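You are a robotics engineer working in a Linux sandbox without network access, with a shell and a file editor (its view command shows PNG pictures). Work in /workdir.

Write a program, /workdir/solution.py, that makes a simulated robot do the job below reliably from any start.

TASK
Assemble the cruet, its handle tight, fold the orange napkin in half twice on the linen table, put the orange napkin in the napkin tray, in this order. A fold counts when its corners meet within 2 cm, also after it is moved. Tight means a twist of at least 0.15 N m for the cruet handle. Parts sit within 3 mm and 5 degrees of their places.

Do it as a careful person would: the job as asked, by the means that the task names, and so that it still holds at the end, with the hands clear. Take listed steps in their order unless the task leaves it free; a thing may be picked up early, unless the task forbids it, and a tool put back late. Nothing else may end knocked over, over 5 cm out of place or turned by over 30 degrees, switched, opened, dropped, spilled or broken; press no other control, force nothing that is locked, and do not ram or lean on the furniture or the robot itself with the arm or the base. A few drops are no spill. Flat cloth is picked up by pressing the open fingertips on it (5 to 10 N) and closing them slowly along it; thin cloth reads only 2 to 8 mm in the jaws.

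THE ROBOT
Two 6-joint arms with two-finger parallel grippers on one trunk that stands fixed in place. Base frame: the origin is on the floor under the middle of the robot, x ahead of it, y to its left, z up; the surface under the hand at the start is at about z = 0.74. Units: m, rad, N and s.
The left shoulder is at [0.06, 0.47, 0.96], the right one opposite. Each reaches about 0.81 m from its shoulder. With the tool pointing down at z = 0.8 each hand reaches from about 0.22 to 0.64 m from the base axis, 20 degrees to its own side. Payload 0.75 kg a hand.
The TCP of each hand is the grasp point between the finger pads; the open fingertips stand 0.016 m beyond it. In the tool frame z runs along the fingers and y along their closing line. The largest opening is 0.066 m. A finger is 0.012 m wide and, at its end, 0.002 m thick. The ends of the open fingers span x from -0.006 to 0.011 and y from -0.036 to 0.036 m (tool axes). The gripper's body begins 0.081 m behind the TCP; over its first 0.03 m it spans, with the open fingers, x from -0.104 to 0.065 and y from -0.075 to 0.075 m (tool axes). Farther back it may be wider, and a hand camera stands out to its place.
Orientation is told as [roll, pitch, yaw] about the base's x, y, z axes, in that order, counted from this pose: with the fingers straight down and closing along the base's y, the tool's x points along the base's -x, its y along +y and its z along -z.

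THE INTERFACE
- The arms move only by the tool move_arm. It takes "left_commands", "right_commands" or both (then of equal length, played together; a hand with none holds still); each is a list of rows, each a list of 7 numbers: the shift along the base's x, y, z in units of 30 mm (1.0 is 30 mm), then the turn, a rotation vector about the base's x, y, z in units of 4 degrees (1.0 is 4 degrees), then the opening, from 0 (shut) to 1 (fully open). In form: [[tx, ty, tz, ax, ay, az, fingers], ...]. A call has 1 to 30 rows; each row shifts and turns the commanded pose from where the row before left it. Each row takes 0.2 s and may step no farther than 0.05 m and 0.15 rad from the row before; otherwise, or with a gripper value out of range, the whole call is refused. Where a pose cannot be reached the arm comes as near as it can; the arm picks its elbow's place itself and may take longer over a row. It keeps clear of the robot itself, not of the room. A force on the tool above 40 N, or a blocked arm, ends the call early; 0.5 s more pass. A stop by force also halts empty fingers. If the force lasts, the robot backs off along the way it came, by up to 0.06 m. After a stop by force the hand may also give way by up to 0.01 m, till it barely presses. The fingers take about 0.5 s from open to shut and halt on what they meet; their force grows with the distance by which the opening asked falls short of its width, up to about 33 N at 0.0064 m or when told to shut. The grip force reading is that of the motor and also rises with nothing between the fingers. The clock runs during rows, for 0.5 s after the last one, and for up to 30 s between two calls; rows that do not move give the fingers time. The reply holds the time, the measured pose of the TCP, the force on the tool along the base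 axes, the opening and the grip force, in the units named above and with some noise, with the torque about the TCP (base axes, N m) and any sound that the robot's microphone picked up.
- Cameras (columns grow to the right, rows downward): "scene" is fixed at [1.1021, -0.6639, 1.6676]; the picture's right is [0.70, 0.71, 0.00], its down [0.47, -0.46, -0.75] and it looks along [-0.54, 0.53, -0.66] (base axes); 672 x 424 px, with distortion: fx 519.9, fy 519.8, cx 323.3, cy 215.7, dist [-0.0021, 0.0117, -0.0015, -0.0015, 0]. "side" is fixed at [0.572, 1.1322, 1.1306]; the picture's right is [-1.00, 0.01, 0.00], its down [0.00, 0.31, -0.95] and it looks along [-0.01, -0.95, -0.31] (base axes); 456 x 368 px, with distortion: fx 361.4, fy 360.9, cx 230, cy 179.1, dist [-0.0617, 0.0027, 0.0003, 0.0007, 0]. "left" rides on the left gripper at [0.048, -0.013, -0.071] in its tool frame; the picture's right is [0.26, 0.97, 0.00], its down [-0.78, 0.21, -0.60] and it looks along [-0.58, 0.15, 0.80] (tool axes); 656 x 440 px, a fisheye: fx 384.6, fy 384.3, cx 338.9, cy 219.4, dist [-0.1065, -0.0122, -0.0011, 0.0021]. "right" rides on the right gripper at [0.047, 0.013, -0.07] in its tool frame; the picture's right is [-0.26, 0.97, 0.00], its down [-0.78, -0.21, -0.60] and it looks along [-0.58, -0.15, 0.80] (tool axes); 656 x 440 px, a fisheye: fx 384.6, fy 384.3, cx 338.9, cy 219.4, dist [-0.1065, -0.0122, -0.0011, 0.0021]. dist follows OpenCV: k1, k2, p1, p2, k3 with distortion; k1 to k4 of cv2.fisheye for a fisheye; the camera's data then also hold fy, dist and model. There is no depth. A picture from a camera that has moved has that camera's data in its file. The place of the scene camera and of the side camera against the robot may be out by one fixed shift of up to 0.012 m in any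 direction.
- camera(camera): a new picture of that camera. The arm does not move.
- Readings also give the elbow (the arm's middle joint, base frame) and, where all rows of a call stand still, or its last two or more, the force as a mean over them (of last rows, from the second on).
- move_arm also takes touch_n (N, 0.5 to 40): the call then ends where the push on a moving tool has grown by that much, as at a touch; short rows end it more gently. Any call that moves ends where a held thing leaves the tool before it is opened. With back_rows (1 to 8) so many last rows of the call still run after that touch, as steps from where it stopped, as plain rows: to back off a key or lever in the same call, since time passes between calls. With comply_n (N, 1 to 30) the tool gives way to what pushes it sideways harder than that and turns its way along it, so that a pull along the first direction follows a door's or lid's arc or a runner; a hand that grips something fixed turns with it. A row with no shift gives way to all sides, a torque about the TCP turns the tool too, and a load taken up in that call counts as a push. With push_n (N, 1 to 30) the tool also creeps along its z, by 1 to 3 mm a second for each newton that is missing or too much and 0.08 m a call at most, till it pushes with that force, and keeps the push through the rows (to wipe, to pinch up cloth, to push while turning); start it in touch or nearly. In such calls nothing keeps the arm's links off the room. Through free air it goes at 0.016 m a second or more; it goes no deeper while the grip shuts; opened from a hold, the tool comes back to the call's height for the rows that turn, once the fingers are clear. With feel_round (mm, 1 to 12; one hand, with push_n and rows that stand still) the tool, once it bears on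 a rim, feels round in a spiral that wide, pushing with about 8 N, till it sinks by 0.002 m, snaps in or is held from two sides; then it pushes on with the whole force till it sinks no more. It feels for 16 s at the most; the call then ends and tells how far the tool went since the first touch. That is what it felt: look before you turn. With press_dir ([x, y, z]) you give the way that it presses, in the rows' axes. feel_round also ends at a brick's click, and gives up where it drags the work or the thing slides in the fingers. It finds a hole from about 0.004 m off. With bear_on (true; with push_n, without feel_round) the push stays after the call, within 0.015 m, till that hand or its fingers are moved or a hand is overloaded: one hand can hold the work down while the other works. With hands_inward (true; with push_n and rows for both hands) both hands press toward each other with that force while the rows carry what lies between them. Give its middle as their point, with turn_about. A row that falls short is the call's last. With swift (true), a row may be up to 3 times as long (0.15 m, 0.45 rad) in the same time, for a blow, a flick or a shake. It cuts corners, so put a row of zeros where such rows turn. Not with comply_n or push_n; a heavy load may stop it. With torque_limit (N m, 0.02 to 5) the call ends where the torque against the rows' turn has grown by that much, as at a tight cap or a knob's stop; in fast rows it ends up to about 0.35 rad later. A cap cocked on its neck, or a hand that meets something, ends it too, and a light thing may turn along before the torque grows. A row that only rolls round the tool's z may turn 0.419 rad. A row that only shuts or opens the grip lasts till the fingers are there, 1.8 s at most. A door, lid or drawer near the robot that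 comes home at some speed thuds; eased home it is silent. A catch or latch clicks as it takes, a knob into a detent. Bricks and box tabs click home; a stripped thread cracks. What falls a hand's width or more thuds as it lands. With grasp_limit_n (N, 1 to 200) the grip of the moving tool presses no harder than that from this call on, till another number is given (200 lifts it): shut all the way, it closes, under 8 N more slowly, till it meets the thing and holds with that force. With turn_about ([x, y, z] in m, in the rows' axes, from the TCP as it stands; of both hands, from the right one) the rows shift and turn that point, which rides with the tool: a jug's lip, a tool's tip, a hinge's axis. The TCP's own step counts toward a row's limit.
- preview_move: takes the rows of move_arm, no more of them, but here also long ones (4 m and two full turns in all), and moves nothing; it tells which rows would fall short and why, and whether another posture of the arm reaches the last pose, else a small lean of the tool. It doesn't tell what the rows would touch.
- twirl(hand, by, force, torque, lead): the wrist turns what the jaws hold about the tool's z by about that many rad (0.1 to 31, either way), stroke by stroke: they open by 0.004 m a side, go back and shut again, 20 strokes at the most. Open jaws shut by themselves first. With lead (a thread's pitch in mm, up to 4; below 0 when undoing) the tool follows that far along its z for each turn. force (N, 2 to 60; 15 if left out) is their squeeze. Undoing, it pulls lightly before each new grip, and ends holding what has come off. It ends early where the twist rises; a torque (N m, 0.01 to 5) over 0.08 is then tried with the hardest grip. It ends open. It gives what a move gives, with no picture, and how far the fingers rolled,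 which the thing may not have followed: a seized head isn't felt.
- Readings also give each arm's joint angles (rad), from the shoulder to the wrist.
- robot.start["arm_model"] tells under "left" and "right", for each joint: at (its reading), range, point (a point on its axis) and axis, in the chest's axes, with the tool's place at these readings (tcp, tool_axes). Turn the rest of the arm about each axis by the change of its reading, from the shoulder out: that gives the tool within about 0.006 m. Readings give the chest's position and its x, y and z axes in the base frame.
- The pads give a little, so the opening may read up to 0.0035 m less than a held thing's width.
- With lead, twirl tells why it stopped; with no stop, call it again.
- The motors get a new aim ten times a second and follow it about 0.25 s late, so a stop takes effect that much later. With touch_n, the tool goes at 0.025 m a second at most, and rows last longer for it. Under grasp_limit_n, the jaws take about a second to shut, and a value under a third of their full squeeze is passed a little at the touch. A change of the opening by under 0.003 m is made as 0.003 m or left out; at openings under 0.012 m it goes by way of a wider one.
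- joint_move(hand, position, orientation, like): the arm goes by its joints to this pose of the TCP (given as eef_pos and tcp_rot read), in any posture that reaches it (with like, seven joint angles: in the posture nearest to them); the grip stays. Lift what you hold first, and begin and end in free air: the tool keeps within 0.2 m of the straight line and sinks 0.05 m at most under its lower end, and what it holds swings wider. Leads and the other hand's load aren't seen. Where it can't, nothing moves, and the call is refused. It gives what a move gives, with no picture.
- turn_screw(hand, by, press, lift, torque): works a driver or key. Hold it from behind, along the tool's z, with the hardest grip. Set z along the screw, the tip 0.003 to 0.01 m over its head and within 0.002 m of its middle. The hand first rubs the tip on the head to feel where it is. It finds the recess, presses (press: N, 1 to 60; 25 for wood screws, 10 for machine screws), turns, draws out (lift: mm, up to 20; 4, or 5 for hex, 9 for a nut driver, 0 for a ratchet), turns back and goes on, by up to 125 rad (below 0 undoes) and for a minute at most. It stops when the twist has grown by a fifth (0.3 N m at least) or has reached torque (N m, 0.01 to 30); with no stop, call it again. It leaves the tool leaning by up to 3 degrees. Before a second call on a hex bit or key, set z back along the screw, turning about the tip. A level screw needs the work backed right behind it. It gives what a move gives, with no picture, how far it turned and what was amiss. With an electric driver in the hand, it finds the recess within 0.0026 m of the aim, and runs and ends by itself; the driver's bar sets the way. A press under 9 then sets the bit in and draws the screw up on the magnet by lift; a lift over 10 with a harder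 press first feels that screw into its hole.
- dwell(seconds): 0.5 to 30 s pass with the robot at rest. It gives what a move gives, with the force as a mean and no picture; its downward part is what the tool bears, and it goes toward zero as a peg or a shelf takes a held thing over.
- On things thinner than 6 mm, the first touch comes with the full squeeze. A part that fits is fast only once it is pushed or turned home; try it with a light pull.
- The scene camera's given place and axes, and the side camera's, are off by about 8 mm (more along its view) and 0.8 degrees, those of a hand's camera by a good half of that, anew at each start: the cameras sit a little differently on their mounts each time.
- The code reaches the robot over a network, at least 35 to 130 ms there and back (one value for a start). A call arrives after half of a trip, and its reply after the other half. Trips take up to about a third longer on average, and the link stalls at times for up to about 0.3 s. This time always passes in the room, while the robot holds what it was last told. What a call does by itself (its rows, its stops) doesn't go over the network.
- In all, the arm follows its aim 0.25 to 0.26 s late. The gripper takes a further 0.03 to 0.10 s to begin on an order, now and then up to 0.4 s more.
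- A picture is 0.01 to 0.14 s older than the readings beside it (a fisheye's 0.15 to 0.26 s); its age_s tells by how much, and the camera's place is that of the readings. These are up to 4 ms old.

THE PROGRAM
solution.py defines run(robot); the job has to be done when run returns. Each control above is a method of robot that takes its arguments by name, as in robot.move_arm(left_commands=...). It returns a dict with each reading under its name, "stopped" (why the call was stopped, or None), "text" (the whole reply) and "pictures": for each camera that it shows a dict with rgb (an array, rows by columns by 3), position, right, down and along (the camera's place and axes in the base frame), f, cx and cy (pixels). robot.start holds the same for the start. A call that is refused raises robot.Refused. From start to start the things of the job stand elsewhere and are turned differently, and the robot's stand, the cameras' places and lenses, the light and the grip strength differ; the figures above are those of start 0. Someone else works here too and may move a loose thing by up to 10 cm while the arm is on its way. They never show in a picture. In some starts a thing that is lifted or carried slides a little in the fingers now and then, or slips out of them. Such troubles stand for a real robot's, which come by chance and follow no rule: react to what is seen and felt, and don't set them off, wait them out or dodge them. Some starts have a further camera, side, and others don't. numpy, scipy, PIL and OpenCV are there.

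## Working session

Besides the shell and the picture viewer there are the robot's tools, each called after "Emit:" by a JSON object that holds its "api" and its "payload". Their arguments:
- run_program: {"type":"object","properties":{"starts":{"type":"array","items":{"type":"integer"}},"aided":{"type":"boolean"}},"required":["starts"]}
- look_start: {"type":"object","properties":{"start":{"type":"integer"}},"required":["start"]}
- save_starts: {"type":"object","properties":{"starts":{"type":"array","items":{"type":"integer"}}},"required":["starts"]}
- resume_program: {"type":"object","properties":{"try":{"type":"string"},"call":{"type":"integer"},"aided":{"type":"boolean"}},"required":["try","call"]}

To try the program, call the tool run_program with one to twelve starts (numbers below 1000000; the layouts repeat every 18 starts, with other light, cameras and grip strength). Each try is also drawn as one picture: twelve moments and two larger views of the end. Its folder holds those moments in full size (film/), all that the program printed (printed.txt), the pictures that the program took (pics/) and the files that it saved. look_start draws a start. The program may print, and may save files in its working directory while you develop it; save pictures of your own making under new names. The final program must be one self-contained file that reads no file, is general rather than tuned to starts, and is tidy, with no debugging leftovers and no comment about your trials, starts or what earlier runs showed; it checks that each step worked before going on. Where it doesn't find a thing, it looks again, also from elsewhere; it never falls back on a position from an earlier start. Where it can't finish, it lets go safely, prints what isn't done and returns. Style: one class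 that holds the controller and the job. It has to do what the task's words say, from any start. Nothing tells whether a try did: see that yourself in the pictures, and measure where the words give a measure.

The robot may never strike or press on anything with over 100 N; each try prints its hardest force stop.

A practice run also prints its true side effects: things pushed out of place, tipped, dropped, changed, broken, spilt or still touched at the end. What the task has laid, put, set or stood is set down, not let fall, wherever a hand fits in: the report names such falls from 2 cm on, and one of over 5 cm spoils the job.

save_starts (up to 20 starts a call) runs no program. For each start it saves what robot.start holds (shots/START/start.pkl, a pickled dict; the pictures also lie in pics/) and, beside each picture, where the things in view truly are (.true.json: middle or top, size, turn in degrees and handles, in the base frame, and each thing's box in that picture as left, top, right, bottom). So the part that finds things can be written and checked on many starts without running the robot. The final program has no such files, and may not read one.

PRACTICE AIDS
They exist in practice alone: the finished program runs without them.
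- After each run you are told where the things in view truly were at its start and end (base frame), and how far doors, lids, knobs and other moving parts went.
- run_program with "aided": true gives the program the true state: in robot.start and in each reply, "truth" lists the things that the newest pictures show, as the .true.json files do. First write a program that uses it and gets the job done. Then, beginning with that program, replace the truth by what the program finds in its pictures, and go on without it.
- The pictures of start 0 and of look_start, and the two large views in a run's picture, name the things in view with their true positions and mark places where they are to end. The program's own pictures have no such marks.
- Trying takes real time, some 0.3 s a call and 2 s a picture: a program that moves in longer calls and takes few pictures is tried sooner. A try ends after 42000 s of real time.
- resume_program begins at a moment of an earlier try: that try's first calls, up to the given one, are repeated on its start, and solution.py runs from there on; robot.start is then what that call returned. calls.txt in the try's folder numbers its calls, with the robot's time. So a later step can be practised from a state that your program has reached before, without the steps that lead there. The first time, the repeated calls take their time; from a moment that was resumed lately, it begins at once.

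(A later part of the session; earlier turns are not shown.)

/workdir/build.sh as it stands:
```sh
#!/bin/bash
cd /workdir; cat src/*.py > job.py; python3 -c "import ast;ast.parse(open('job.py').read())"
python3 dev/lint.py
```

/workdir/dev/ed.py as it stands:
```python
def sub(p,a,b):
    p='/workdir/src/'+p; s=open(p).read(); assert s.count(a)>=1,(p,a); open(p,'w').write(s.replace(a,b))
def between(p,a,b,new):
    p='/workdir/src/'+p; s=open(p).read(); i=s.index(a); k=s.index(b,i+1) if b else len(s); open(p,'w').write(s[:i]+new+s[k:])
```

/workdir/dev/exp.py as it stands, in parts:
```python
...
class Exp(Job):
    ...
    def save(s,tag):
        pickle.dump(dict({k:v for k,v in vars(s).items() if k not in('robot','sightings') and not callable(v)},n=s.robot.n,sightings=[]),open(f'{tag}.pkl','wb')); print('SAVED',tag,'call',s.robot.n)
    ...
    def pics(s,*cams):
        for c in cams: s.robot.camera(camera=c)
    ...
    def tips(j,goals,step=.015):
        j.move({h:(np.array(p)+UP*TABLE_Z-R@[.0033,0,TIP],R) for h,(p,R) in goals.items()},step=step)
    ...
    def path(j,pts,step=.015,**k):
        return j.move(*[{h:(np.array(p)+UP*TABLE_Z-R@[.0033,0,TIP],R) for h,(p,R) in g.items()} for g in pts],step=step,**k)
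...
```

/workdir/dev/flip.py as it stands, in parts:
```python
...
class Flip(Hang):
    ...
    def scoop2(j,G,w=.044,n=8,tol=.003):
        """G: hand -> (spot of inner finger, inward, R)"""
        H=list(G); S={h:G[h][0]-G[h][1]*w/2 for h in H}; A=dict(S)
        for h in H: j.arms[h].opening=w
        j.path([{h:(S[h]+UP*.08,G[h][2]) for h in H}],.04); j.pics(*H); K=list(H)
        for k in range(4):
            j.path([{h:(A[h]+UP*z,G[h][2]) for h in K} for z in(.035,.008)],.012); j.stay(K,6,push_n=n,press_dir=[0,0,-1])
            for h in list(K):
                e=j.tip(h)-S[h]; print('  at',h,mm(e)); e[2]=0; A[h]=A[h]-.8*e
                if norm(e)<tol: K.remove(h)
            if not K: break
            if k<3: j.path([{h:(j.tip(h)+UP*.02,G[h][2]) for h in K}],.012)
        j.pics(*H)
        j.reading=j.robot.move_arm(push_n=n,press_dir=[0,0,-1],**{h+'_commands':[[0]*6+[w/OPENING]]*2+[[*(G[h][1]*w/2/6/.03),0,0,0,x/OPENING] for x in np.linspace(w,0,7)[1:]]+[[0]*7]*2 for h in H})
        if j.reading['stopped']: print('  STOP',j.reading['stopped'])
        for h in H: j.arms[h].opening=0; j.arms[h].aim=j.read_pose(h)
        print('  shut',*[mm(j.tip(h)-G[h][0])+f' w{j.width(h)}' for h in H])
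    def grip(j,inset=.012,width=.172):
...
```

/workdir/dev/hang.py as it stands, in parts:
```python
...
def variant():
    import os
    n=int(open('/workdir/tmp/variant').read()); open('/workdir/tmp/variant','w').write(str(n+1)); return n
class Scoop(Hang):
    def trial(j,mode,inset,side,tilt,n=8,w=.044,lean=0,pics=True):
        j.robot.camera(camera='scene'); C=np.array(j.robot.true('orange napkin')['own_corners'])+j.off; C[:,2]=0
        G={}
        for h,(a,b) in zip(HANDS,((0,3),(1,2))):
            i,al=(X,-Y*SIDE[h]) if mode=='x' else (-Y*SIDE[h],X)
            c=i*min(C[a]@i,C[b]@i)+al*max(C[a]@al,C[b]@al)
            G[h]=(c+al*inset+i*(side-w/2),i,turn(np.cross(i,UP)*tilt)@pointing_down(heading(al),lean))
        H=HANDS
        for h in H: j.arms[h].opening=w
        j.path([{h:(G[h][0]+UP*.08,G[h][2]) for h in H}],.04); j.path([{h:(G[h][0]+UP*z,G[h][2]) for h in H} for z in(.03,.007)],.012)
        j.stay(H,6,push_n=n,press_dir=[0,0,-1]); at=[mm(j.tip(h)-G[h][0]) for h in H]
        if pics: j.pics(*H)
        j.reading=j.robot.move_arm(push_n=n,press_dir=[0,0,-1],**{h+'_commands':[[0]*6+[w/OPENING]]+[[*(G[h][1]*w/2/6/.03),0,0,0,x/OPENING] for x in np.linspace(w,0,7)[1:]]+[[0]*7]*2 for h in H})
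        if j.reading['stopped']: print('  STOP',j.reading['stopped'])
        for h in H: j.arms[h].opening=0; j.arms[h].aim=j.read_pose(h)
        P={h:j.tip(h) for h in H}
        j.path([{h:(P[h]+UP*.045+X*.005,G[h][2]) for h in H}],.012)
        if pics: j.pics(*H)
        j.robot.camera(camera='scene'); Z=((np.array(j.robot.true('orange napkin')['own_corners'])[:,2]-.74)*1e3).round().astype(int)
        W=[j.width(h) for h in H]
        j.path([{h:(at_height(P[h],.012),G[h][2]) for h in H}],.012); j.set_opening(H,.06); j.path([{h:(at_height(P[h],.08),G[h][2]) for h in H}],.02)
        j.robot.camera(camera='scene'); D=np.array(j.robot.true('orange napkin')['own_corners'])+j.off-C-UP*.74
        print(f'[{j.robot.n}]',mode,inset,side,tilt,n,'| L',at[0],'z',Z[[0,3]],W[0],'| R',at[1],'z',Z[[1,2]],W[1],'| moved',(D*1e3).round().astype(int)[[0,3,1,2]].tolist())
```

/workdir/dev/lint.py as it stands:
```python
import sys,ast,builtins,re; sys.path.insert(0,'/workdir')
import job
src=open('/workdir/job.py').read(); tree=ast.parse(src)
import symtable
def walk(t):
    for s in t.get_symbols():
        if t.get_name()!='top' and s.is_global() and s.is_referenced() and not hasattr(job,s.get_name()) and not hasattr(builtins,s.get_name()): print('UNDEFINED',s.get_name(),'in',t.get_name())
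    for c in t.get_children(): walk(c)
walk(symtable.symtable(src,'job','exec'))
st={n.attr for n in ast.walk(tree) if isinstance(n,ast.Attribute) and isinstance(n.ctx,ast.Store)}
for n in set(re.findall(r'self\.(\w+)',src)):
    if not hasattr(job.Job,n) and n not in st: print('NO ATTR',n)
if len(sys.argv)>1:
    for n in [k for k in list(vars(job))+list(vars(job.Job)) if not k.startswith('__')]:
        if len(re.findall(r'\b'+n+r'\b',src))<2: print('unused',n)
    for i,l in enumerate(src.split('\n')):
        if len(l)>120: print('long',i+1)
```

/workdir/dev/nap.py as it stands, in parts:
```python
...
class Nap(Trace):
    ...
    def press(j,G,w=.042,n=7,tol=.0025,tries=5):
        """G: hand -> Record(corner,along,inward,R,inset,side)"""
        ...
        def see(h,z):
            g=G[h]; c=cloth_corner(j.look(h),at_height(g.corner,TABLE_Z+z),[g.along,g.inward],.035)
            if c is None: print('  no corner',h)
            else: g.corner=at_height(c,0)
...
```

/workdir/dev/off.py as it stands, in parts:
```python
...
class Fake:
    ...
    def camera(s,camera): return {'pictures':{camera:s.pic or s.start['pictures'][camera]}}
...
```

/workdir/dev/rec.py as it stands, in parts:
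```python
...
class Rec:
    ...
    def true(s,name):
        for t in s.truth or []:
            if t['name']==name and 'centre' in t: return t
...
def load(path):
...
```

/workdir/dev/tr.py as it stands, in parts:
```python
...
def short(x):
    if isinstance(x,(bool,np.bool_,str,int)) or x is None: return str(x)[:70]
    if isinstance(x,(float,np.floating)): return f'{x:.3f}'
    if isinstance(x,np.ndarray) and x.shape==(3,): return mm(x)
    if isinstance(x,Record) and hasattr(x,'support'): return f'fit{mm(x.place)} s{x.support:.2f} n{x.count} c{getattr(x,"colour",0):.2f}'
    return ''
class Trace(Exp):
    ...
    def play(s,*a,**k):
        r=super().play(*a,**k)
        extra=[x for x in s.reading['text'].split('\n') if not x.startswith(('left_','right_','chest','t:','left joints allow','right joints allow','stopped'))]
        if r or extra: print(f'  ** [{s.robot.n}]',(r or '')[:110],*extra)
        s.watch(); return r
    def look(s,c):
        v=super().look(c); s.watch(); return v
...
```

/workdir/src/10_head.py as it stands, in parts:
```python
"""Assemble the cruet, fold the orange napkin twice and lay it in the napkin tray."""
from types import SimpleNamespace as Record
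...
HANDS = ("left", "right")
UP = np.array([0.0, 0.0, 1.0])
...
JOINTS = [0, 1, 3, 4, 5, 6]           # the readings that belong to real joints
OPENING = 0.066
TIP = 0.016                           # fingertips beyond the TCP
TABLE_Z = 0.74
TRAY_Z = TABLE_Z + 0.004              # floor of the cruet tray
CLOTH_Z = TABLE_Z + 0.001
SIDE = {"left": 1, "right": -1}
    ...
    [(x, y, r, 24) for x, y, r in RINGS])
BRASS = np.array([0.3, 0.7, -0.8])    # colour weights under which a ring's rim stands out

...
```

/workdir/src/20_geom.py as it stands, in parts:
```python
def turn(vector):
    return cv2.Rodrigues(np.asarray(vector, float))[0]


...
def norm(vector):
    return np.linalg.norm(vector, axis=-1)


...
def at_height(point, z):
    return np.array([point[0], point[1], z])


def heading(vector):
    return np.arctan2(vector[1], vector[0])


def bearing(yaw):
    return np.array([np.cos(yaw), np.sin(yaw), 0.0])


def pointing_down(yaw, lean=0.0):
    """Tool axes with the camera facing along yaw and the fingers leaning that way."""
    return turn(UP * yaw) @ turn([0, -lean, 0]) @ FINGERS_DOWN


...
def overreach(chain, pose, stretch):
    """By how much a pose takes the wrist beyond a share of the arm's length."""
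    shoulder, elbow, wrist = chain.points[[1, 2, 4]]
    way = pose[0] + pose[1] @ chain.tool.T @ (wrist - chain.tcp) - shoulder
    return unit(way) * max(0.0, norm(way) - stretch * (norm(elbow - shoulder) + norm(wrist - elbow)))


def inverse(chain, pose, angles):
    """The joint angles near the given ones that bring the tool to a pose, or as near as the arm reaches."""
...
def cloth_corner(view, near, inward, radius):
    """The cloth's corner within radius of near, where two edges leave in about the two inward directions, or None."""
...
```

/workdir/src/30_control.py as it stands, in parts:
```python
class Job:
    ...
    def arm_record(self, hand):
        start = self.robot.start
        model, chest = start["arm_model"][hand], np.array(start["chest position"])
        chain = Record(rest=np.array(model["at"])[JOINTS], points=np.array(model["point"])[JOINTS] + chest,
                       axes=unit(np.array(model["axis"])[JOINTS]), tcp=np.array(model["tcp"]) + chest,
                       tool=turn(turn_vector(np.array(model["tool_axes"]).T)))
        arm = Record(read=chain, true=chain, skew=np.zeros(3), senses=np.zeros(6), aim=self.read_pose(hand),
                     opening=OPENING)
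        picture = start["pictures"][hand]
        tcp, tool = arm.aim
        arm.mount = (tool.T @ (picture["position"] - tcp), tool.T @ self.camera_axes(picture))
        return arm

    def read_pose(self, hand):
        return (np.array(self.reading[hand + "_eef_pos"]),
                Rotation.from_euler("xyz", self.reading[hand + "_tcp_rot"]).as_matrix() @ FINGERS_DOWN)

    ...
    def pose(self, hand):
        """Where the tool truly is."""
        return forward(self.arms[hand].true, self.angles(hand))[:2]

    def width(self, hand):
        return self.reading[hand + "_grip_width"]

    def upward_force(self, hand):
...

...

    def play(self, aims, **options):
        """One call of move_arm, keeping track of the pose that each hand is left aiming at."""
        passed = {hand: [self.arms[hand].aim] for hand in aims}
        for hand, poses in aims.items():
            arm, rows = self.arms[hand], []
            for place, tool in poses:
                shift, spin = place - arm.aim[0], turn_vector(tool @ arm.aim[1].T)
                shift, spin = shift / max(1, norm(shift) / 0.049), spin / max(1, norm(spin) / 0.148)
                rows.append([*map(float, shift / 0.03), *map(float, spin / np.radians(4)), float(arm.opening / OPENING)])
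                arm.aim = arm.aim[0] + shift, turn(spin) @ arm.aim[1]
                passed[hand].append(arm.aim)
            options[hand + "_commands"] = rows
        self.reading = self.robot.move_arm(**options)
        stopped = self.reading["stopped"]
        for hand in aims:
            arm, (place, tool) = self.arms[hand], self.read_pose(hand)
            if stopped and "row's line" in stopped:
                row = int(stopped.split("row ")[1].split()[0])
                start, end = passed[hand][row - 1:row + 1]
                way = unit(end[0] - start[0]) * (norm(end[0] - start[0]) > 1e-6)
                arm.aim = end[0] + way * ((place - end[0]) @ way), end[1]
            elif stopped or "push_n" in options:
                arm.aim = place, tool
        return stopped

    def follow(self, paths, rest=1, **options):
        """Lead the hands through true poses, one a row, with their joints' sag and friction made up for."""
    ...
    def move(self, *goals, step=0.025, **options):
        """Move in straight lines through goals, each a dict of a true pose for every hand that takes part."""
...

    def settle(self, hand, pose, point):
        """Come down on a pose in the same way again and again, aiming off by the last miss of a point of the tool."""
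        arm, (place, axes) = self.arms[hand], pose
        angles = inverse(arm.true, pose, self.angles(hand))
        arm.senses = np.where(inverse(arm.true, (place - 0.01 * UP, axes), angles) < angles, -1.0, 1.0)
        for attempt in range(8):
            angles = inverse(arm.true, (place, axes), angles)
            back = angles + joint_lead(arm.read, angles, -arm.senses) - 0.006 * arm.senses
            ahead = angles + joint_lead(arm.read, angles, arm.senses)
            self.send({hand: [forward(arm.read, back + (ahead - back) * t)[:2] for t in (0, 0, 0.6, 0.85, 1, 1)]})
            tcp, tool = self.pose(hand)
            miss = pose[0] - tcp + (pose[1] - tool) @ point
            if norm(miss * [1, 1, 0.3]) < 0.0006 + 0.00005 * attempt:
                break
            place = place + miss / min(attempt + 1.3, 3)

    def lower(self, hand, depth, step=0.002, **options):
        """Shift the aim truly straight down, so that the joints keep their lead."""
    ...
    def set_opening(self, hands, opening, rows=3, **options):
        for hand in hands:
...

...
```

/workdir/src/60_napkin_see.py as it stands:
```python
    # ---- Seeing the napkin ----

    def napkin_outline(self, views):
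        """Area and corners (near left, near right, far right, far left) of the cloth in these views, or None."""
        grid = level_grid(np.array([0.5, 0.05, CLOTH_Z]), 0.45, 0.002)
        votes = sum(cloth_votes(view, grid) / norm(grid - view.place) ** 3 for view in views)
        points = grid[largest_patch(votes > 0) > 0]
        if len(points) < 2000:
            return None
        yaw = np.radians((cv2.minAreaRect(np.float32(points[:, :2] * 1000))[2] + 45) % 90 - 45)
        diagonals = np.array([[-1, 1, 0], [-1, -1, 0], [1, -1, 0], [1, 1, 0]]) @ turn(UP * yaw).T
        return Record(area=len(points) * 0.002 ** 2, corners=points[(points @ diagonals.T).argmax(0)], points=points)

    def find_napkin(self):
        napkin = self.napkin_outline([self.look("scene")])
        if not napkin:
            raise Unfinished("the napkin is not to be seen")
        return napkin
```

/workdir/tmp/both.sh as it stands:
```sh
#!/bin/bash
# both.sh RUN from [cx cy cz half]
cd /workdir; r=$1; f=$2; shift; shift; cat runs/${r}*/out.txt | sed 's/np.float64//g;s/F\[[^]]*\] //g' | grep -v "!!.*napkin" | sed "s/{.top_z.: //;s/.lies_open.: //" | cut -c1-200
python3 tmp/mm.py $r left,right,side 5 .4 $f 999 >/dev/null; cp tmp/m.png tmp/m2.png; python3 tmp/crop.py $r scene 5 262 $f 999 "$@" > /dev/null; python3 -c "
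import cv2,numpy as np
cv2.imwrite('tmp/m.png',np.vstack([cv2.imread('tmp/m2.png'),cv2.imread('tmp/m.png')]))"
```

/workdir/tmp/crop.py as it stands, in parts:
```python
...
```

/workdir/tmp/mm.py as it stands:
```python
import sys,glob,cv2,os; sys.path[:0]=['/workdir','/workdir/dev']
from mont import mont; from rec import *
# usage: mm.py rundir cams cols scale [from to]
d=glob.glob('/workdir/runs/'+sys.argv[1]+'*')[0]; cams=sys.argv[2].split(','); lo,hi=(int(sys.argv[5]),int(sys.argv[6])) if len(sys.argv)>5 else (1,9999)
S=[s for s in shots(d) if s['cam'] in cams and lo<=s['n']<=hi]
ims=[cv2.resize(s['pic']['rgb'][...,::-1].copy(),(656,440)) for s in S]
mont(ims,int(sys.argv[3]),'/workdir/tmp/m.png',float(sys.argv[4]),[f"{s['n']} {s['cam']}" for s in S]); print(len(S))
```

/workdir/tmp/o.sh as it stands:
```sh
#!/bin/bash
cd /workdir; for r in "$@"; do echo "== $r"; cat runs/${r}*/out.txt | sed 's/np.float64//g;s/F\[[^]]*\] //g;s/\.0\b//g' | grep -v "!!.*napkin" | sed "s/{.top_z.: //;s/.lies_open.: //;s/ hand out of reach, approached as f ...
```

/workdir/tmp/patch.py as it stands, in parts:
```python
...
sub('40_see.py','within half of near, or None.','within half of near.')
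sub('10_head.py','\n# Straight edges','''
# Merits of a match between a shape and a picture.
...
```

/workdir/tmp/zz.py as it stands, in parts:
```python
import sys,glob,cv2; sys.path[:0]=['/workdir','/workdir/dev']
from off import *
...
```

```bash
cd /workdir; python3 - <<'EOF'
import sys; sys.path[:0]=['/workdir/dev']
from ed import *
sub('10_head.py','TABLE_Z = 0.74\n','TIPS = np.array([0.0033, 0, TIP])     # their middle, in the tool frame\nTABLE_Z = 0.74\n')
sub('10_head.py','BRASS = np','PINCH = 0.046                         # opening of the fingers that take up cloth\nBITE = 0.038                          # of this, the part that lies over the cloth\nBRASS = np')
sub('30_control.py','''aim=self.read_pose(hand),
                     opening=OPENING)''','''aim=self.read_pose(hand),
                     opening=OPENING, ranges=np.array(model["range"])[JOINTS])''')
sub('30_control.py','''    def width(self, hand):''','''    def tips(self, hand):
        place, tool = self.pose(hand)
        return place + tool @ TIPS

    def reaches(self, hand, pose):
        arm = self.arms[hand]
        if overreach(arm.true, pose, 0.98).any():
            return False
        angles = inverse(arm.true, pose, self.angles(hand))
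        return np.minimum(angles - arm.ranges[:, 0], arm.ranges[:, 1] - angles).min() > 0.025

    def tips_at(self, hand, place, tool, axis=None):
        """The pose with the fingertips at a place; to reach it the tool leans about an axis, or its closing line."""
        for lean in sorted(np.arange(-20, 21) * 0.04, key=abs):
            leaning = turn(lean * (tool[:, 1] if axis is None else axis)) @ tool
            if leaning[2, 2] < -0.7 and self.reaches(hand, (place - leaning @ TIPS, leaning)):
                return place - leaning @ TIPS, leaning
        return place - tool @ TIPS, tool

    def width(self, hand):''')
sub('30_control.py','''    def play(self, aims, **options):
        """One call of move_arm, keeping track of the pose that each hand is left aiming at."""''','''    def play(self, aims, openings=(), **options):
        """One call of move_arm, keeping track of the pose and the opening that each hand is left aiming at."""''')
sub('30_control.py','''            for place, tool in poses:
                shift''','''            for row, (place, tool) in enumerate(poses):
                arm.opening = openings[row] if row < len(openings) else arm.opening
                shift''')
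sub('60_napkin_see.py','def napkin_outline(self, views):','def napkin_outline(self, views, facing=0.0):')
sub('60_napkin_see.py','''        yaw = np.radians((cv2.minAreaRect(np.float32(points[:, :2] * 1000))[2] + 45) % 90 - 45)
''','''        yaw = np.radians(cv2.minAreaRect(np.float32(points[:, :2] * 1000))[2])
        yaw = facing + (yaw - facing + np.pi / 4) % (np.pi / 2) - np.pi / 4
''')
sub('60_napkin_see.py','points=points)','points=points,\n                      yaw=yaw)')
sub('60_napkin_see.py','''find_napkin(self):
        napkin = self.napkin_outline([self.look("scene")])''','''find_napkin(self, facing=0.0):
        napkin = self.napkin_outline([self.look("scene")], facing)''')
EOF
cat > src/70_napkin.py <<'EOF'

    # ---- The napkin ----

    def stand_back(self):
        self.move({hand: self.tips_at(hand, np.array([0.3, 0.3 * SIDE[hand], TABLE_Z + 0.23]),
                                      pointing_down(-0.7 * SIDE[hand])) for hand in HANDS}, step=0.04)

    def bite_pose(self, hand, bite, height):
        """The pose with one finger over the cloth beside a corner and the other, a little lower, just off its edge."""
        spot = bite.corner + bite.inset * bite.along + (bite.depth - PINCH / 2) * bite.inward
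        return self.tips_at(hand, at_height(spot, TABLE_Z + height), turn(0.035 * np.cross(bite.inward, UP)) @ bite.tool)

    def pinch(self, bites):
        """Press each hand's fingertips down at a corner and close them, so that they scoop up the edge."""
        for hand in bites:
            self.arms[hand].opening = PINCH
        above = {hand: self.bite_pose(hand, bite, 0.0) for hand, bite in bites.items()}
        self.move(*[{hand: (place - rise * UP - 0.04 * tool[:, 2], tool) for hand, (place, tool) in above.items()}
                    for rise in (0.09, 0.015)], step=0.035)
        for hand, bite in bites.items():
            bite.corner = cloth_corner(self.look(hand), bite.corner, [bite.inward, bite.along], 0.04)
            if bite.corner is None:
                return False
        self.move({hand: self.bite_pose(hand, bite, 0.014) for hand, bite in bites.items()}, step=0.015)
        for hand, bite in bites.items():
            self.settle(hand, self.bite_pose(hand, bite, 0.01), TIPS, 0.0015)
            self.lower(hand, 0.014, step=0.004)
        self.stay(bites, 3, push_n=8, press_dir=[0, 0, -1])
        poses = {hand: self.pose(hand) for hand in bites}
        self.follow({hand: between((place, tool), (place + PINCH / 2 * bites[hand].inward, tool), 6)
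                     for hand, (place, tool) in poses.items()},
                    rest=2, openings=np.linspace(PINCH, 0, 7)[1:], push_n=8, press_dir=[0, 0, -1])
        return all(0.0012 < self.width(hand) < 0.015 for hand in bites)
EOF
python3 - <<'EOF'
import sys; sys.path[:0]=['/workdir/dev']
from ed import *
sub('30_control.py','def settle(self, hand, pose, point):','def settle(self, hand, pose, point, within=0.0006):')
sub('30_control.py','< 0.0006 + 0.00005 * attempt','< within + 0.00005 * attempt')
EOF
./build.sh
cat > dev/n2.py <<'EOF'
"""napkin experiments on top of the vision pinch"""
from tr import *
import os
del Exp.tips
def variant():
    n=int(open('/workdir/tmp/variant').read()); open('/workdir/tmp/variant','w').write(str(n+1)); return n
def i(v): return str(np.round(np.array(v)*1e3).astype(int).tolist()).replace(', ',',')
class N2(Trace):
    def __init__(j,robot,state=None):
        super().__init__(robot,state)
        for h in HANDS: j.arms[h].ranges=np.array([[-3.054,3.054],[-1.815,1.2217],[.035,3.107],[-3.054,3.054],[-1.83,2.199],[-3.054,3.054]])
    def C(j,l=''):
        j.robot.camera(camera='scene'); t=j.robot.true('orange napkin'); C=np.array(t['own_corners'])
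        print(f'[{j.robot.n}]',l,i(C-UP*.74),'gaps 03,12,01,32,02,13',i([norm(C[a]-C[b]) for a,b in((0,3),(1,2),(0,1),(3,2),(0,2),(1,3))]),'top',i(t['top_z']-.74),t['lies_open'],'w',i([j.width(h)*10 for h in HANDS]))
        return C*[1,1,0]+UP*CLOTH_Z
    def stay(j,H,*a,**k):
        r=super().stay(H,*a,**k)
        if 'push_n' in k and isinstance(H,dict):
            j.pics(*H); print('  pressed',*[h[0]+i([(j.tips(h)-b.corner)@b.along,(j.tips(h)-b.corner)@b.inward+PINCH/2,j.tips(h)[2]-TABLE_Z]) for h,b in H.items()])
        return r
    def pinch(j,B):
        c={h:b.corner for h,b in B.items()}; r=super().pinch(B); j.B=B
        print('  pinch',r,*[h[0]+(' no corner' if b.corner is None else ' seen'+i((b.corner-c[h])[:2])+' shut'+i([(j.tips(h)-b.corner)@b.along,(j.tips(h)-b.corner)@b.inward])+f' w{j.width(h)}') for h,b in B.items()]); return r
    def grip(j,across,inset=.018):
        j.stand_back(); n=j.find_napkin(.6); K=n.corners; v=bearing(n.yaw); u=np.cross(v,UP); j.u,j.v,j.across=u,v,across; print('outline',i(K[:,:2]))
        if across: B=dict(right=Record(corner=K[0],inward=u,along=v,inset=inset,depth=BITE,tool=pointing_down(n.yaw,.15)),left=Record(corner=K[3],inward=u,along=-v,inset=inset,depth=BITE,tool=pointing_down(n.yaw,-.3)))
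        else: B=dict(right=Record(corner=K[0],inward=v,along=u,inset=inset,depth=BITE,tool=pointing_down(heading(-u),.1)),left=Record(corner=K[3],inward=-v,along=u,inset=inset-.006,depth=.032,tool=pointing_down(heading(u),.5)))
        j.pinch(B); j.R={h:j.pose(h)[1] for h in HANDS}
        j.move({h:j.tips_at(h,j.tips(h)+UP*.05+u*.01,j.R[h]) for h in HANDS},step=.012); j.pics(*HANDS); j.C('lift'); j.d=(j.tips('left')-j.tips('right'))/2*[1,1,0]; j.save('held')
    def at(j,c,z,b,back=.6):
        g={}
        for h in HANDS:
            l0=np.arcsin(j.R[h][:,2]@j.u); g[h]=j.tips_at(h,at_height(c+SIDE[h]*j.d,TABLE_Z+z),turn(j.v*b*(l0+back))@j.R[h],j.v)
        return g
    def flip(j,zr=.04,short=.03,top=.215):
        u,v=j.u,j.v; c=(j.tips('left')+j.tips('right'))/2; at=j.at
        j.move(at(c+u*.01,.12,0),at(c-u*.01,top,.3),step=.015); C=j.C('top')
        j.e=e=u*((C[2]+C[1])@u/2-short)+v*(C[2]@v+(.018 if j.across else BITE))+j.d
        j.move(*[at(e-u*k,z,b) for k,z,b in((.1,.15,.6),(.045,max(.1,zr),1))],step=.015); j.save('over')
        j.move(at(e,zr,1),step=.015); j.finish(e,1)
    def finish(j,e,b):
        print('  leans',[round(np.arcsin(j.pose(h)[1][:,2]@j.u),2) for h in HANDS],*[i(j.tips(h)-UP*.74) for h in HANDS]); j.pics(*HANDS); j.C('down')
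        j.set_opening(HANDS,.06); j.move(j.at(e,.11,0),step=.02); j.pics(*HANDS); j.stand_back(); j.C('fold2'); j.save('fold2')
EOF
cat > solution.py <<'EOF'
import sys; sys.path[:0]=['/workdir/dev']
from n2 import *
def run(robot):
    j=N2(robot,'037_start0/fold1'); j.grip(1); j.flip()
EOF
```

```text
(no output)
```

Emit:
{"api": "resume_program", "payload": {"try": "037_start0", "call": 55, "aided": true}}

```text
start 0: the program ran to its end; ended at 96 s after 21 calls; force stops 2, the hardest at 48 N; side effects: none; picture: runs/040_start0/film.png
truly, at the start (base frame, m): salt pot middle [0.355, -0.272, 0.775], turned -90.0 degrees; pepper pot middle [0.355, -0.342, 0.775], turned -90.0 degrees; oregano pot middle [0.433, -0.45, 0.775], turned -90.0 degrees; mustard pot middle [0.352, -0.418, 0.775], turned -90.0 degrees; cruet column middle [0.5, -0.45, 0.771], turned -90.0 degrees; cruet handle middle [0.55, -0.42, 0.764], turned -90.0 degrees; orange napkin middle [0.452, 0.001, 0.741], its own corners [[0.273, 0.178, 0.741], [0.278, -0.178, 0.741], [0.629, -0.172, 0.741], [0.625, 0.174, 0.741]], 98% lying open; linen table top [0.545, -0.02, 0.74], turned -90.0 degrees; napkin tray top [0.445, 0.32, 0.745], turned -90.0 degrees; cruet tray middle [0.445, -0.36, 0.746], turned -90.0 degrees; cruet stand middle [0.489, -0.324, 0.783], turned -90.0 degrees; napkin tray middle [0.445, 0.32, 0.755], turned -90.0 degrees
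truly, at the end (base frame, m): salt pot middle [0.355, -0.272, 0.775], turned -90.0 degrees; pepper pot middle [0.355, -0.342, 0.775], turned -90.0 degrees; oregano pot middle [0.433, -0.45, 0.775], turned -90.0 degrees; mustard pot middle [0.352, -0.418, 0.775], turned -90.0 degrees; cruet column middle [0.5, -0.45, 0.771], turned -90.0 degrees; cruet handle middle [0.55, -0.42, 0.764], turned -90.0 degrees; orange napkin middle [0.43, -0.032, 0.742], its own corners [[0.265, 0.045, 0.741], [0.458, -0.212, 0.742], [0.457, -0.217, 0.741], [0.265, 0.06, 0.741]], 49% lying open; linen table top [0.545, -0.02, 0.74], turned -90.0 degrees; napkin tray top [0.448, 0.294, 0.745], turned -83.0 degrees; napkin tray middle [0.448, 0.294, 0.755], turned -83.0 degrees; cruet tray middle [0.445, -0.36, 0.746], turned -90.0 degrees; cruet stand middle [0.489, -0.324, 0.783], turned -90.0 degrees
```

```bash
cd /workdir; tmp/o.sh 040; tmp/both.sh 040_start0 55 .43 -.05 .78 .22 >/dev/null
```

```text
== 040
outline [[262,56],[454,-214],[594,-124],[388,158]]
  ** [58] stopped in row 13 (right hand): the force on the tool passed its limit at 48 N (the readings are from after th stops so far: 1, the hardest at 48 N
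  pinch False r no corner l seen[0,0] shut[6,1] w0.0453
  ** [60]  stops so far: 1, the hardest at 48 N
[63] lift [[265,45,1],[458,-212,2],[457,-217,1],[265,60,1]] gaps 03,12,01,32,02,13 [15,5,321,337,325,334] top 20 0.49 w [458,466]
SAVED held call 63
  ** [64]  stops so far: 1, the hardest at 48 N
[65] top [[265,45,1],[458,-212,2],[457,-217,1],[265,60,1]] gaps 03,12,01,32,02,13 [15,5,321,337,325,334] top 20 0.49 w [458,466]
  ** [66]  stops so far: 1, the hardest at 48 N
SAVED over call 66
  ** [67] stopped in row 16 (left hand): the force on the tool passed its limit at 40 N (the readings are from after the stops so far: 2, the hardest at 48 N
  leans [(-0.54), (-0.61)] [397,121,66] [453,-168,59]
[70] down [[265,45,1],[458,-212,2],[457,-217,1],[265,60,1]] gaps 03,12,01,32,02,13 [15,5,321,337,325,334] top 20 0.49 w [458,466]
  ** [71]  stops so far: 2, the hardest at 48 N
  ** [72]  stops so far: 2, the hardest at 48 N
  ** [75]  stops so far: 2, the hardest at 48 N
[76] fold2 [[265,45,1],[458,-212,2],[457,-217,1],[265,60,1]] gaps 03,12,01,32,02,13 [15,5,321,337,325,334] top 20 0.49 w [597,605]
SAVED fold2 call 76
```

View /workdir/tmp/m.png

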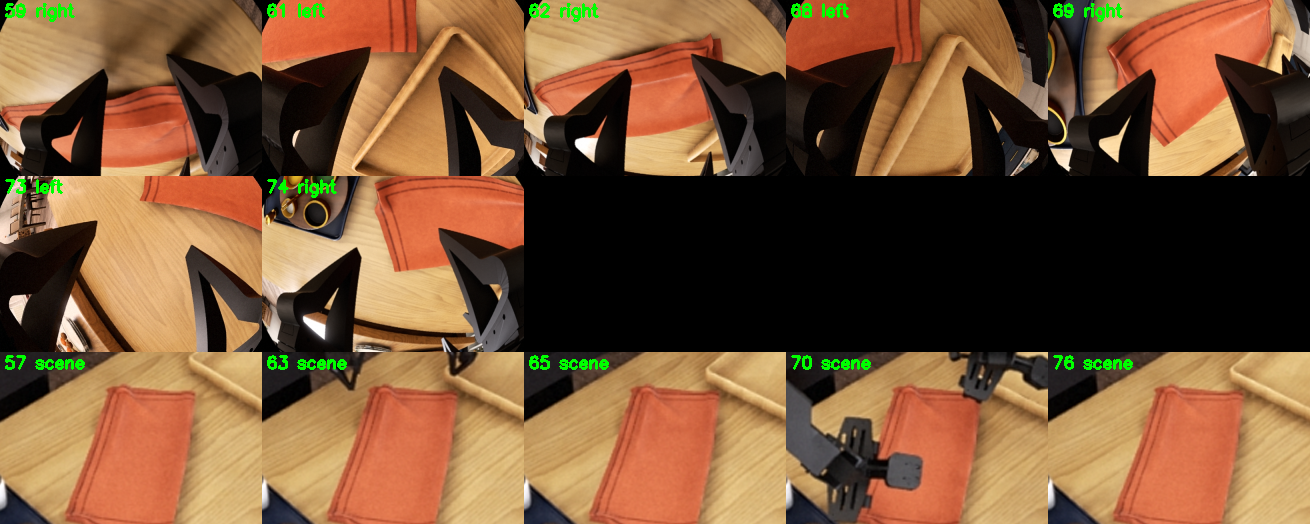

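```bash
cd /workdir; sed -i 's/place - rise \* UP/place + rise * UP/' src/70_napkin.py; ./build.sh; sed -i 's/        j.pinch(B); j.R=/        assert j.pinch(B); j.R=/' dev/n2.py
```

```text
(no output)
```

Emit:
{"api": "resume_program", "payload": {"try": "037_start0", "call": 55, "aided": true}}

```text
start 0: the program ran to its end; ended at 111 s after 34 calls; force stops 1, the hardest at 40 N; side effects: none; picture: runs/041_start0/film.png
truly, at the start (base frame, m): salt pot middle [0.355, -0.272, 0.775], turned -90.0 degrees; pepper pot middle [0.355, -0.342, 0.775], turned -90.0 degrees; oregano pot middle [0.433, -0.45, 0.775], turned -90.0 degrees; mustard pot middle [0.352, -0.418, 0.775], turned -90.0 degrees; cruet column middle [0.5, -0.45, 0.771], turned -90.0 degrees; cruet handle middle [0.55, -0.42, 0.764], turned -90.0 degrees; orange napkin middle [0.452, 0.001, 0.741], its own corners [[0.273, 0.178, 0.741], [0.278, -0.178, 0.741], [0.629, -0.172, 0.741], [0.625, 0.174, 0.741]], 98% lying open; linen table top [0.545, -0.02, 0.74], turned -90.0 degrees; napkin tray top [0.445, 0.32, 0.745], turned -90.0 degrees; cruet tray middle [0.445, -0.36, 0.746], turned -90.0 degrees; cruet stand middle [0.489, -0.324, 0.783], turned -90.0 degrees; napkin tray middle [0.445, 0.32, 0.755], turned -90.0 degrees
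truly, at the end (base frame, m): salt pot middle [0.355, -0.272, 0.775], turned -90.0 degrees; pepper pot middle [0.355, -0.342, 0.775], turned -90.0 degrees; oregano pot middle [0.433, -0.45, 0.775], turned -90.0 degrees; mustard pot middle [0.352, -0.418, 0.775], turned -90.0 degrees; cruet column middle [0.5, -0.45, 0.771], turned -90.0 degrees; cruet handle middle [0.55, -0.42, 0.764], turned -90.0 degrees; orange napkin middle [0.391, 0.001, 0.746], its own corners [[0.323, -0.084, 0.764], [0.369, -0.111, 0.741], [0.374, -0.115, 0.741], [0.342, -0.08, 0.741]], 24% lying open; linen table top [0.545, -0.02, 0.74], turned -90.0 degrees; napkin tray top [0.445, 0.32, 0.745], turned -90.0 degrees; napkin tray middle [0.445, 0.32, 0.755], turned -90.0 degrees; cruet tray middle [0.445, -0.36, 0.746], turned -90.0 degrees; cruet stand middle [0.489, -0.324, 0.783], turned -90.0 degrees
```

```bash
cd /workdir; tmp/o.sh 041; tmp/both.sh 041_start0 55 .43 -.05 .78 .22 >/dev/null
```

```text
== 041
outline [[262,56],[454,-214],[594,-124],[388,158]]
  pressed r[23,34,2] l[18,39,0]
  pinch True r seen[-1,5] shut[27,20] w0.0021 l seen[-1,1] shut[13,50] w0.0019
[76] lift [[284,35,78],[453,-211,1],[458,-214,1],[296,41,53]] gaps 03,12,01,32,02,13 [28,6,308,307,313,301] top 84 0.43 w [19,21]
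SAVED held call 76
[78] top [[287,35,241],[369,-111,1],[374,-114,1],[296,47,217]] gaps 03,12,01,32,02,13 [28,6,293,280,296,277] top 248 0.27 w [19,21]
SAVED over call 79
  ** [80]  left: row 7 (row 7: joint 2 at its end (1 is at the shoulder); short by 0.016 m and 0.105 rad)
  leans [(-0.41), (-0.6)] [370,59,65] [365,-67,46]
[83] down [[362,-93,66],[369,-111,1],[374,-114,1],[355,-75,43]] gaps 03,12,01,32,02,13 [30,6,68,60,69,57] top 76 0.24 w [21,21]
  ** [84] stopped in row 2 (left hand): the force on the tool passed its limit at 40 N (the readings are from after the  stops so far: 1, the hardest at 40 N
  ** [85]  stops so far: 1, the hardest at 40 N
  ** [88]  stops so far: 1, the hardest at 40 N
[89] fold2 [[323,-84,24],[369,-111,1],[374,-115,1],[342,-80,1]] gaps 03,12,01,32,02,13 [30,6,58,47,64,41] top 36 0.24 w [595,600]
SAVED fold2 call 89
```

View /workdir/tmp/m.png

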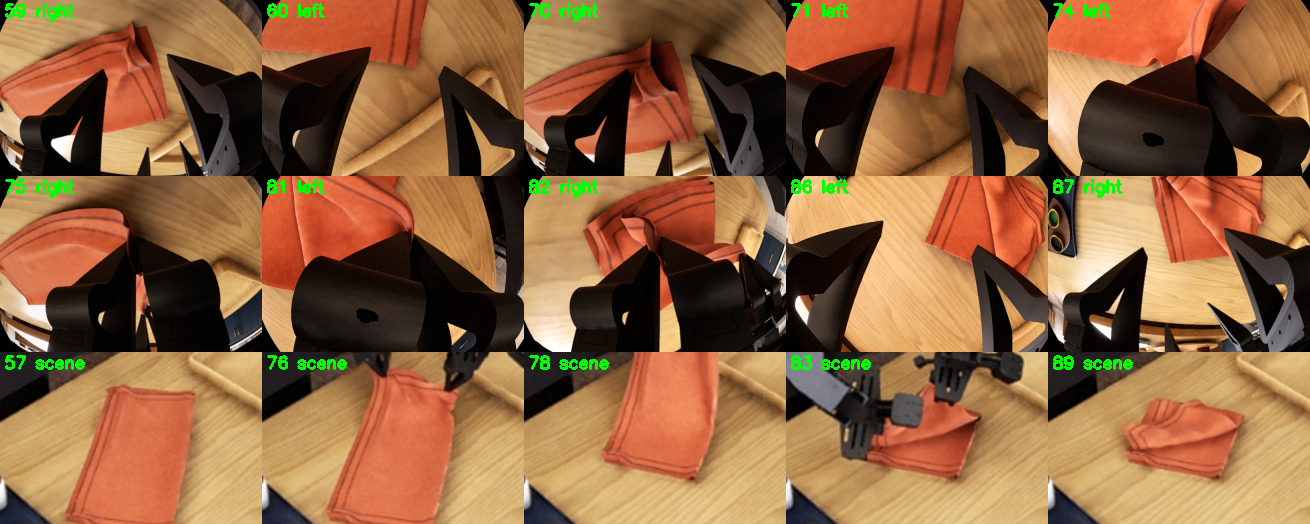

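```bash
cd /workdir; cat dev/rec.py | head -40; python3 - <<'EOF'
import sys; sys.path[:0]=['/workdir/dev','/workdir']
from rec import *
import numpy as np
np.set_printoptions(precision=4,suppress=True,linewidth=200)
L=load('/workdir/runs/041_start0')
print(type(L),len(L),type(L[0]),L[0].keys() if isinstance(L[0],dict) else len(L[0]))
EOF
```

```text
"""dev-only recorder around robot"""
import pickle, time, numpy as np
class Rec:
    def __init__(s,robot):
        s._r=robot; s.start=robot.start; s.Refused=robot.Refused; s.f=open('log.pkl','wb'); s.n=0
        s.truth=robot.start.get('truth'); s._d(('start',{},robot.start))
    def _d(s,x):
        pickle.dump(x,s.f); s.f.flush()
    def note(s,k,v=None): s._d(('note',{'k':k},v))
    def true(s,name):
        for t in s.truth or []:
            if t['name']==name and 'centre' in t: return t
    def __getattr__(s,name):
        fn=getattr(s._r,name)
        def call(**kw):
            r=fn(**kw); s.n+=1
            if r.get('truth'): s.truth=r['truth']
            q={k:v for k,v in r.items() if k!='arm_model'}; q['n']=s.n
            if q.get('pictures'):
                import cv2
                q['pictures']={c:dict(p,rgb=cv2.imencode('.png',p['rgb'])[1]) for c,p in q['pictures'].items()}
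            s._d((name,kw,q)); return r
        return call
def load(path):
    import cv2,glob,os
    if isinstance(path,int): path=glob.glob(f'/workdir/runs/{path:03d}_*')[0]
    out=[]
    with open(os.path.join(path,'log.pkl'),'rb') as f:
        while True:
            try: x=pickle.load(f)
            except Exception: break
            if x[0]!='note':
                for p in (x[2].get('pictures') or {}).values():
                    if p['rgb'].ndim<3: p['rgb']=cv2.imdecode(p['rgb'],1)
            out.append(x)
    return out
def shots(path,cam=None):
    """(picture, last readings, truth, call number, camera)"""
    last=None; out=[]
    for name,kw,r in load(path):
<class 'list'> 35 <class 'tuple'> 3
```

```bash
cd /workdir; python3 - <<'EOF'
import sys; sys.path[:0]=['/workdir/dev','/workdir']
from rec import *
import numpy as np
np.set_printoptions(precision=1,suppress=True,linewidth=200)
L=load('/workdir/runs/041_start0')
for name,kw,r in L[1:]:
    if name=='move_arm' and 60<r['n']<74:
        print(r['n'],kw.get('push_n',''),*[f"{h[0]} cmd{np.sum(kw[h+'_commands'],0)[:3]*30} pos{np.array(r[h+'_eef_pos'])*1e3} F{r[h+'_wrist_force']}" for h in('left','right') if h+'_commands' in kw])
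        if r['n'] in(69,72): print([x for x in r['text'].split('\n') if not x.startswith(('left_','right_','chest','t:','left joints allow','right joints allow'))])
EOF
```

```text
61  l cmd[ -9.9  -6.7 -39.3] pos[391.1 136.9 771.8] F[1.5, -1.4, 3.4] r cmd[ 11.9  11.5 -33.8] pos[281.   65.3 771.5] F[-6.4, -15.5, 2.3]
62  r cmd[-4.8  2.1 -4. ] pos[283.3  65.4 767.7] F[-6.4, -16.6, 4.2]
63  r cmd[ 0.9 -3.6  0.3] pos[284.1  62.3 768.8] F[-6.5, -17.3, 3.7]
64  r cmd[ 0.2 -0.7 -0.3] pos[283.8  62.1 768.6] F[-4.9, -16.5, 2.7]
65  r cmd[  0.   0. -14.] pos[284.9  64.3 760.8] F[-3.2, -11.4, 7.5]
66  l cmd[ 8.2 -0.8 -0.1] pos[391.1 135.5 768.6] F[-7.9, 5.1, 3.2]
67  l cmd[ 0.7  5.1 -0.1] pos[391.8 141.5 768.4] F[-7.7, 5.7, 3.4]
68  l cmd[  0.1   0.2 -14.1] pos[392.5 141.5 758.9] F[-10.3, 8.2, 13.7]
69 8 l cmd[0. 0. 0.] pos[392.5 141.5 758.9] F[-10.3, 8.6, 11.3] r cmd[0. 0. 0.] pos[285.9  66.2 760.7] F[-4.2, -11.9, 10.8]
[]
72 8 l cmd[ 16.7 -24.2   7.8] pos[416.  117.7 759.5] F[-7.9, 8.2, 12.0] r cmd[ 18.9 -12.8  24.9] pos[294.6  60.6 761.7] F[0.0, 4.4, 5.8]
[]
73  l cmd[ 11.9 -16.5  75.5] pos[421.4 106.  810.9] F[0.1, 0.3, -5.9] r cmd[ 9.4 -5.  74.2] pos[305.9  49.8 815.1] F[6.2, 16.1, -4.4]
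```

```bash
cd /workdir
grep -n "push_n" src/*.py; python3 - <<'EOF'
import sys; sys.path[:0]=['/workdir/dev']
from ed import *
sub('30_control.py','elif stopped or "push_n" in options:','elif stopped:')
between('30_control.py','        for lean in sorted(np.arange(-20','    def width(self','''        axis = tool[:, 1] if axis is None else axis
        tools = [turn(lean * axis) @ tool for lean in sorted(np.arange(-35, 36) * 0.04, key=abs)]
        poses = [(place - leaning @ TIPS, leaning) for leaning in tools if leaning[2, 2] < -0.7]
        return next((pose for pose in poses if self.reaches(hand, pose)),
                    min(poses, key=lambda pose: norm(overreach(self.arms[hand].true, pose, 0.9))))

''')
s=open('/workdir/src/70_napkin.py').read(); k=s.index('        for hand, bite in bites.items():\n            self.settle')
s=s[:k]+'''        pressing = {hand: self.press(hand, self.bite_pose(hand, bite, 0.01)) for hand, bite in bites.items()}
        self.follow({hand: between((place, tool), (place + PINCH / 2 * bites[hand].inward, tool), 6)
                     for hand, (place, tool) in pressing.items()}, rest=2, openings=np.linspace(PINCH, 0, 7)[1:])
        return all(0.0012 < self.width(hand) < 0.015 for hand in bites)
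'''
s=s.replace('    def pinch(self','''    def press(self, hand, pose):
        """Go down from a pose until the fingertips press with about 8 N; returns the pose that they are kept from."""
        self.settle(hand, pose, TIPS, 0.0015)
        (place, tool), free = self.pose(hand), self.upward_force(hand)
        for depth in (0.01, *[0.002] * 6):
            self.lower(hand, depth, step=0.004)
            place = place - depth * UP
            if self.upward_force(hand) - free > 6:
                break
        return place, tool

    def pinch(self''')
open('/workdir/src/70_napkin.py','w').write(s)
between('../dev/n2.py','    def stay(j,H','    def pinch(j,B)','''    def press(j,h,pose):
        r=super().press(h,pose); j.pics(h); b=j.B[h]; t=j.tips(h)
        print('  pressed',h[0]+i([(t-b.corner)@b.along,(t-b.corner)@b.inward+PINCH/2,t[2]-TABLE_Z]),'stall',i(j.pose(h)[0]-r[0]),j.upward_force(h)); return r
''')
sub('../dev/n2.py','r=super().pinch(B); j.B=B','j.B=B; r=super().pinch(B)')
sub('../dev/n2.py',"+f' w{j.width(h)}')","+f' w{j.width(h)} F{j.upward_force(h)}')")
sub('../dev/n2.py',"j.d=(j.tips('left')-j.tips('right'))/2*[1,1,0]","j.d=(j.tips('left')-j.tips('right'))@v/2*v")
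sub('../dev/n2.py',"at(c+u*.01,.12,0),at(c-u*.01,top,.3)","at(c,.12,0),at(c-u*.025,top,.3)")
EOF
./build.sh; sed -n '/def tips_at/,/def width/p' src/30_control.py
```

```text
src/30_control.py:98:            elif stopped or "push_n" in options:
src/70_napkin.py:28:        self.stay(bites, 3, push_n=8, press_dir=[0, 0, -1])
src/70_napkin.py:32:                    rest=2, openings=np.linspace(PINCH, 0, 7)[1:], push_n=8, press_dir=[0, 0, -1])
    def tips_at(self, hand, place, tool, axis=None):
        """The pose with the fingertips at a place; to reach it the tool leans about an axis, or its closing line."""
        axis = tool[:, 1] if axis is None else axis
        tools = [turn(lean * axis) @ tool for lean in sorted(np.arange(-35, 36) * 0.04, key=abs)]
        poses = [(place - leaning @ TIPS, leaning) for leaning in tools if leaning[2, 2] < -0.7]
        return next((pose for pose in poses if self.reaches(hand, pose)),
                    min(poses, key=lambda pose: norm(overreach(self.arms[hand].true, pose, 0.9))))

    def width(self, hand):
```

Emit:
{"api": "resume_program", "payload": {"try": "037_start0", "call": 55, "aided": true}}

```text
start 0: the program ran to its end; ended at 115 s after 39 calls; force stops 0; side effects: none; picture: runs/042_start0/film.png
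truly, at the start (base frame, m): salt pot middle [0.355, -0.272, 0.775], turned -90.0 degrees; pepper pot middle [0.355, -0.342, 0.775], turned -90.0 degrees; oregano pot middle [0.433, -0.45, 0.775], turned -90.0 degrees; mustard pot middle [0.352, -0.418, 0.775], turned -90.0 degrees; cruet column middle [0.5, -0.45, 0.771], turned -90.0 degrees; cruet handle middle [0.55, -0.42, 0.764], turned -90.0 degrees; orange napkin middle [0.452, 0.001, 0.741], its own corners [[0.273, 0.178, 0.741], [0.278, -0.178, 0.741], [0.629, -0.172, 0.741], [0.625, 0.174, 0.741]], 98% lying open; linen table top [0.545, -0.02, 0.74], turned -90.0 degrees; napkin tray top [0.445, 0.32, 0.745], turned -90.0 degrees; cruet tray middle [0.445, -0.36, 0.746], turned -90.0 degrees; cruet stand middle [0.489, -0.324, 0.783], turned -90.0 degrees; napkin tray middle [0.445, 0.32, 0.755], turned -90.0 degrees
truly, at the end (base frame, m): salt pot middle [0.355, -0.272, 0.775], turned -90.0 degrees; pepper pot middle [0.355, -0.342, 0.775], turned -90.0 degrees; oregano pot middle [0.433, -0.45, 0.775], turned -90.0 degrees; mustard pot middle [0.352, -0.418, 0.775], turned -90.0 degrees; cruet column middle [0.5, -0.45, 0.771], turned -90.0 degrees; cruet handle middle [0.55, -0.42, 0.764], turned -90.0 degrees; orange napkin middle [0.381, 0.008, 0.745], its own corners [[0.341, -0.111, 0.755], [0.355, -0.098, 0.741], [0.36, -0.1, 0.741], [0.335, -0.075, 0.764]], 26% lying open; linen table top [0.545, -0.02, 0.74], turned -90.0 degrees; napkin tray top [0.445, 0.32, 0.745], turned -90.0 degrees; napkin tray middle [0.445, 0.32, 0.755], turned -90.0 degrees; cruet tray middle [0.445, -0.36, 0.746], turned -90.0 degrees; cruet stand middle [0.489, -0.324, 0.783], turned -90.0 degrees
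```

```bash
cd /workdir; tmp/o.sh 042; tmp/both.sh 042_start0 55 .43 -.05 .78 .22 >/dev/null
```

```text
== 042
outline [[262,56],[454,-214],[594,-124],[388,158]]
  pressed r[23,34,3] stall [1,5,10] 10
  pressed l[19,38,0] stall [0,0,4] 10.6
  pinch True r seen[-1,4] shut[21,23] w0.0022 F-0.21 l seen[-1,1] shut[21,43] w0.0019 F9.18
[81] lift [[267,32,63],[453,-212,1],[458,-215,1],[283,41,50]] gaps 03,12,01,32,02,13 [22,6,313,314,318,309] top 81 0.43 w [19,21]
SAVED held call 81
[83] top [[258,48,228],[354,-96,1],[360,-100,1],[272,59,215]] gaps 03,12,01,32,02,13 [22,7,285,281,290,277] top 245 0.27 w [18,21]
SAVED over call 84
  leans [(0.1), (-0.6)] [445,4,33] [351,-56,39]
[88] down [[329,-81,49],[354,-96,1],[360,-100,1],[340,-66,37]] gaps 03,12,01,32,02,13 [22,7,56,53,60,49] top 62 0.24 w [18,21]
[94] fold2 [[341,-111,15],[355,-98,1],[360,-100,1],[335,-75,24]] gaps 03,12,01,32,02,13 [38,5,24,42,26,38] top 33 0.26 w [603,600]
SAVED fold2 call 94
```

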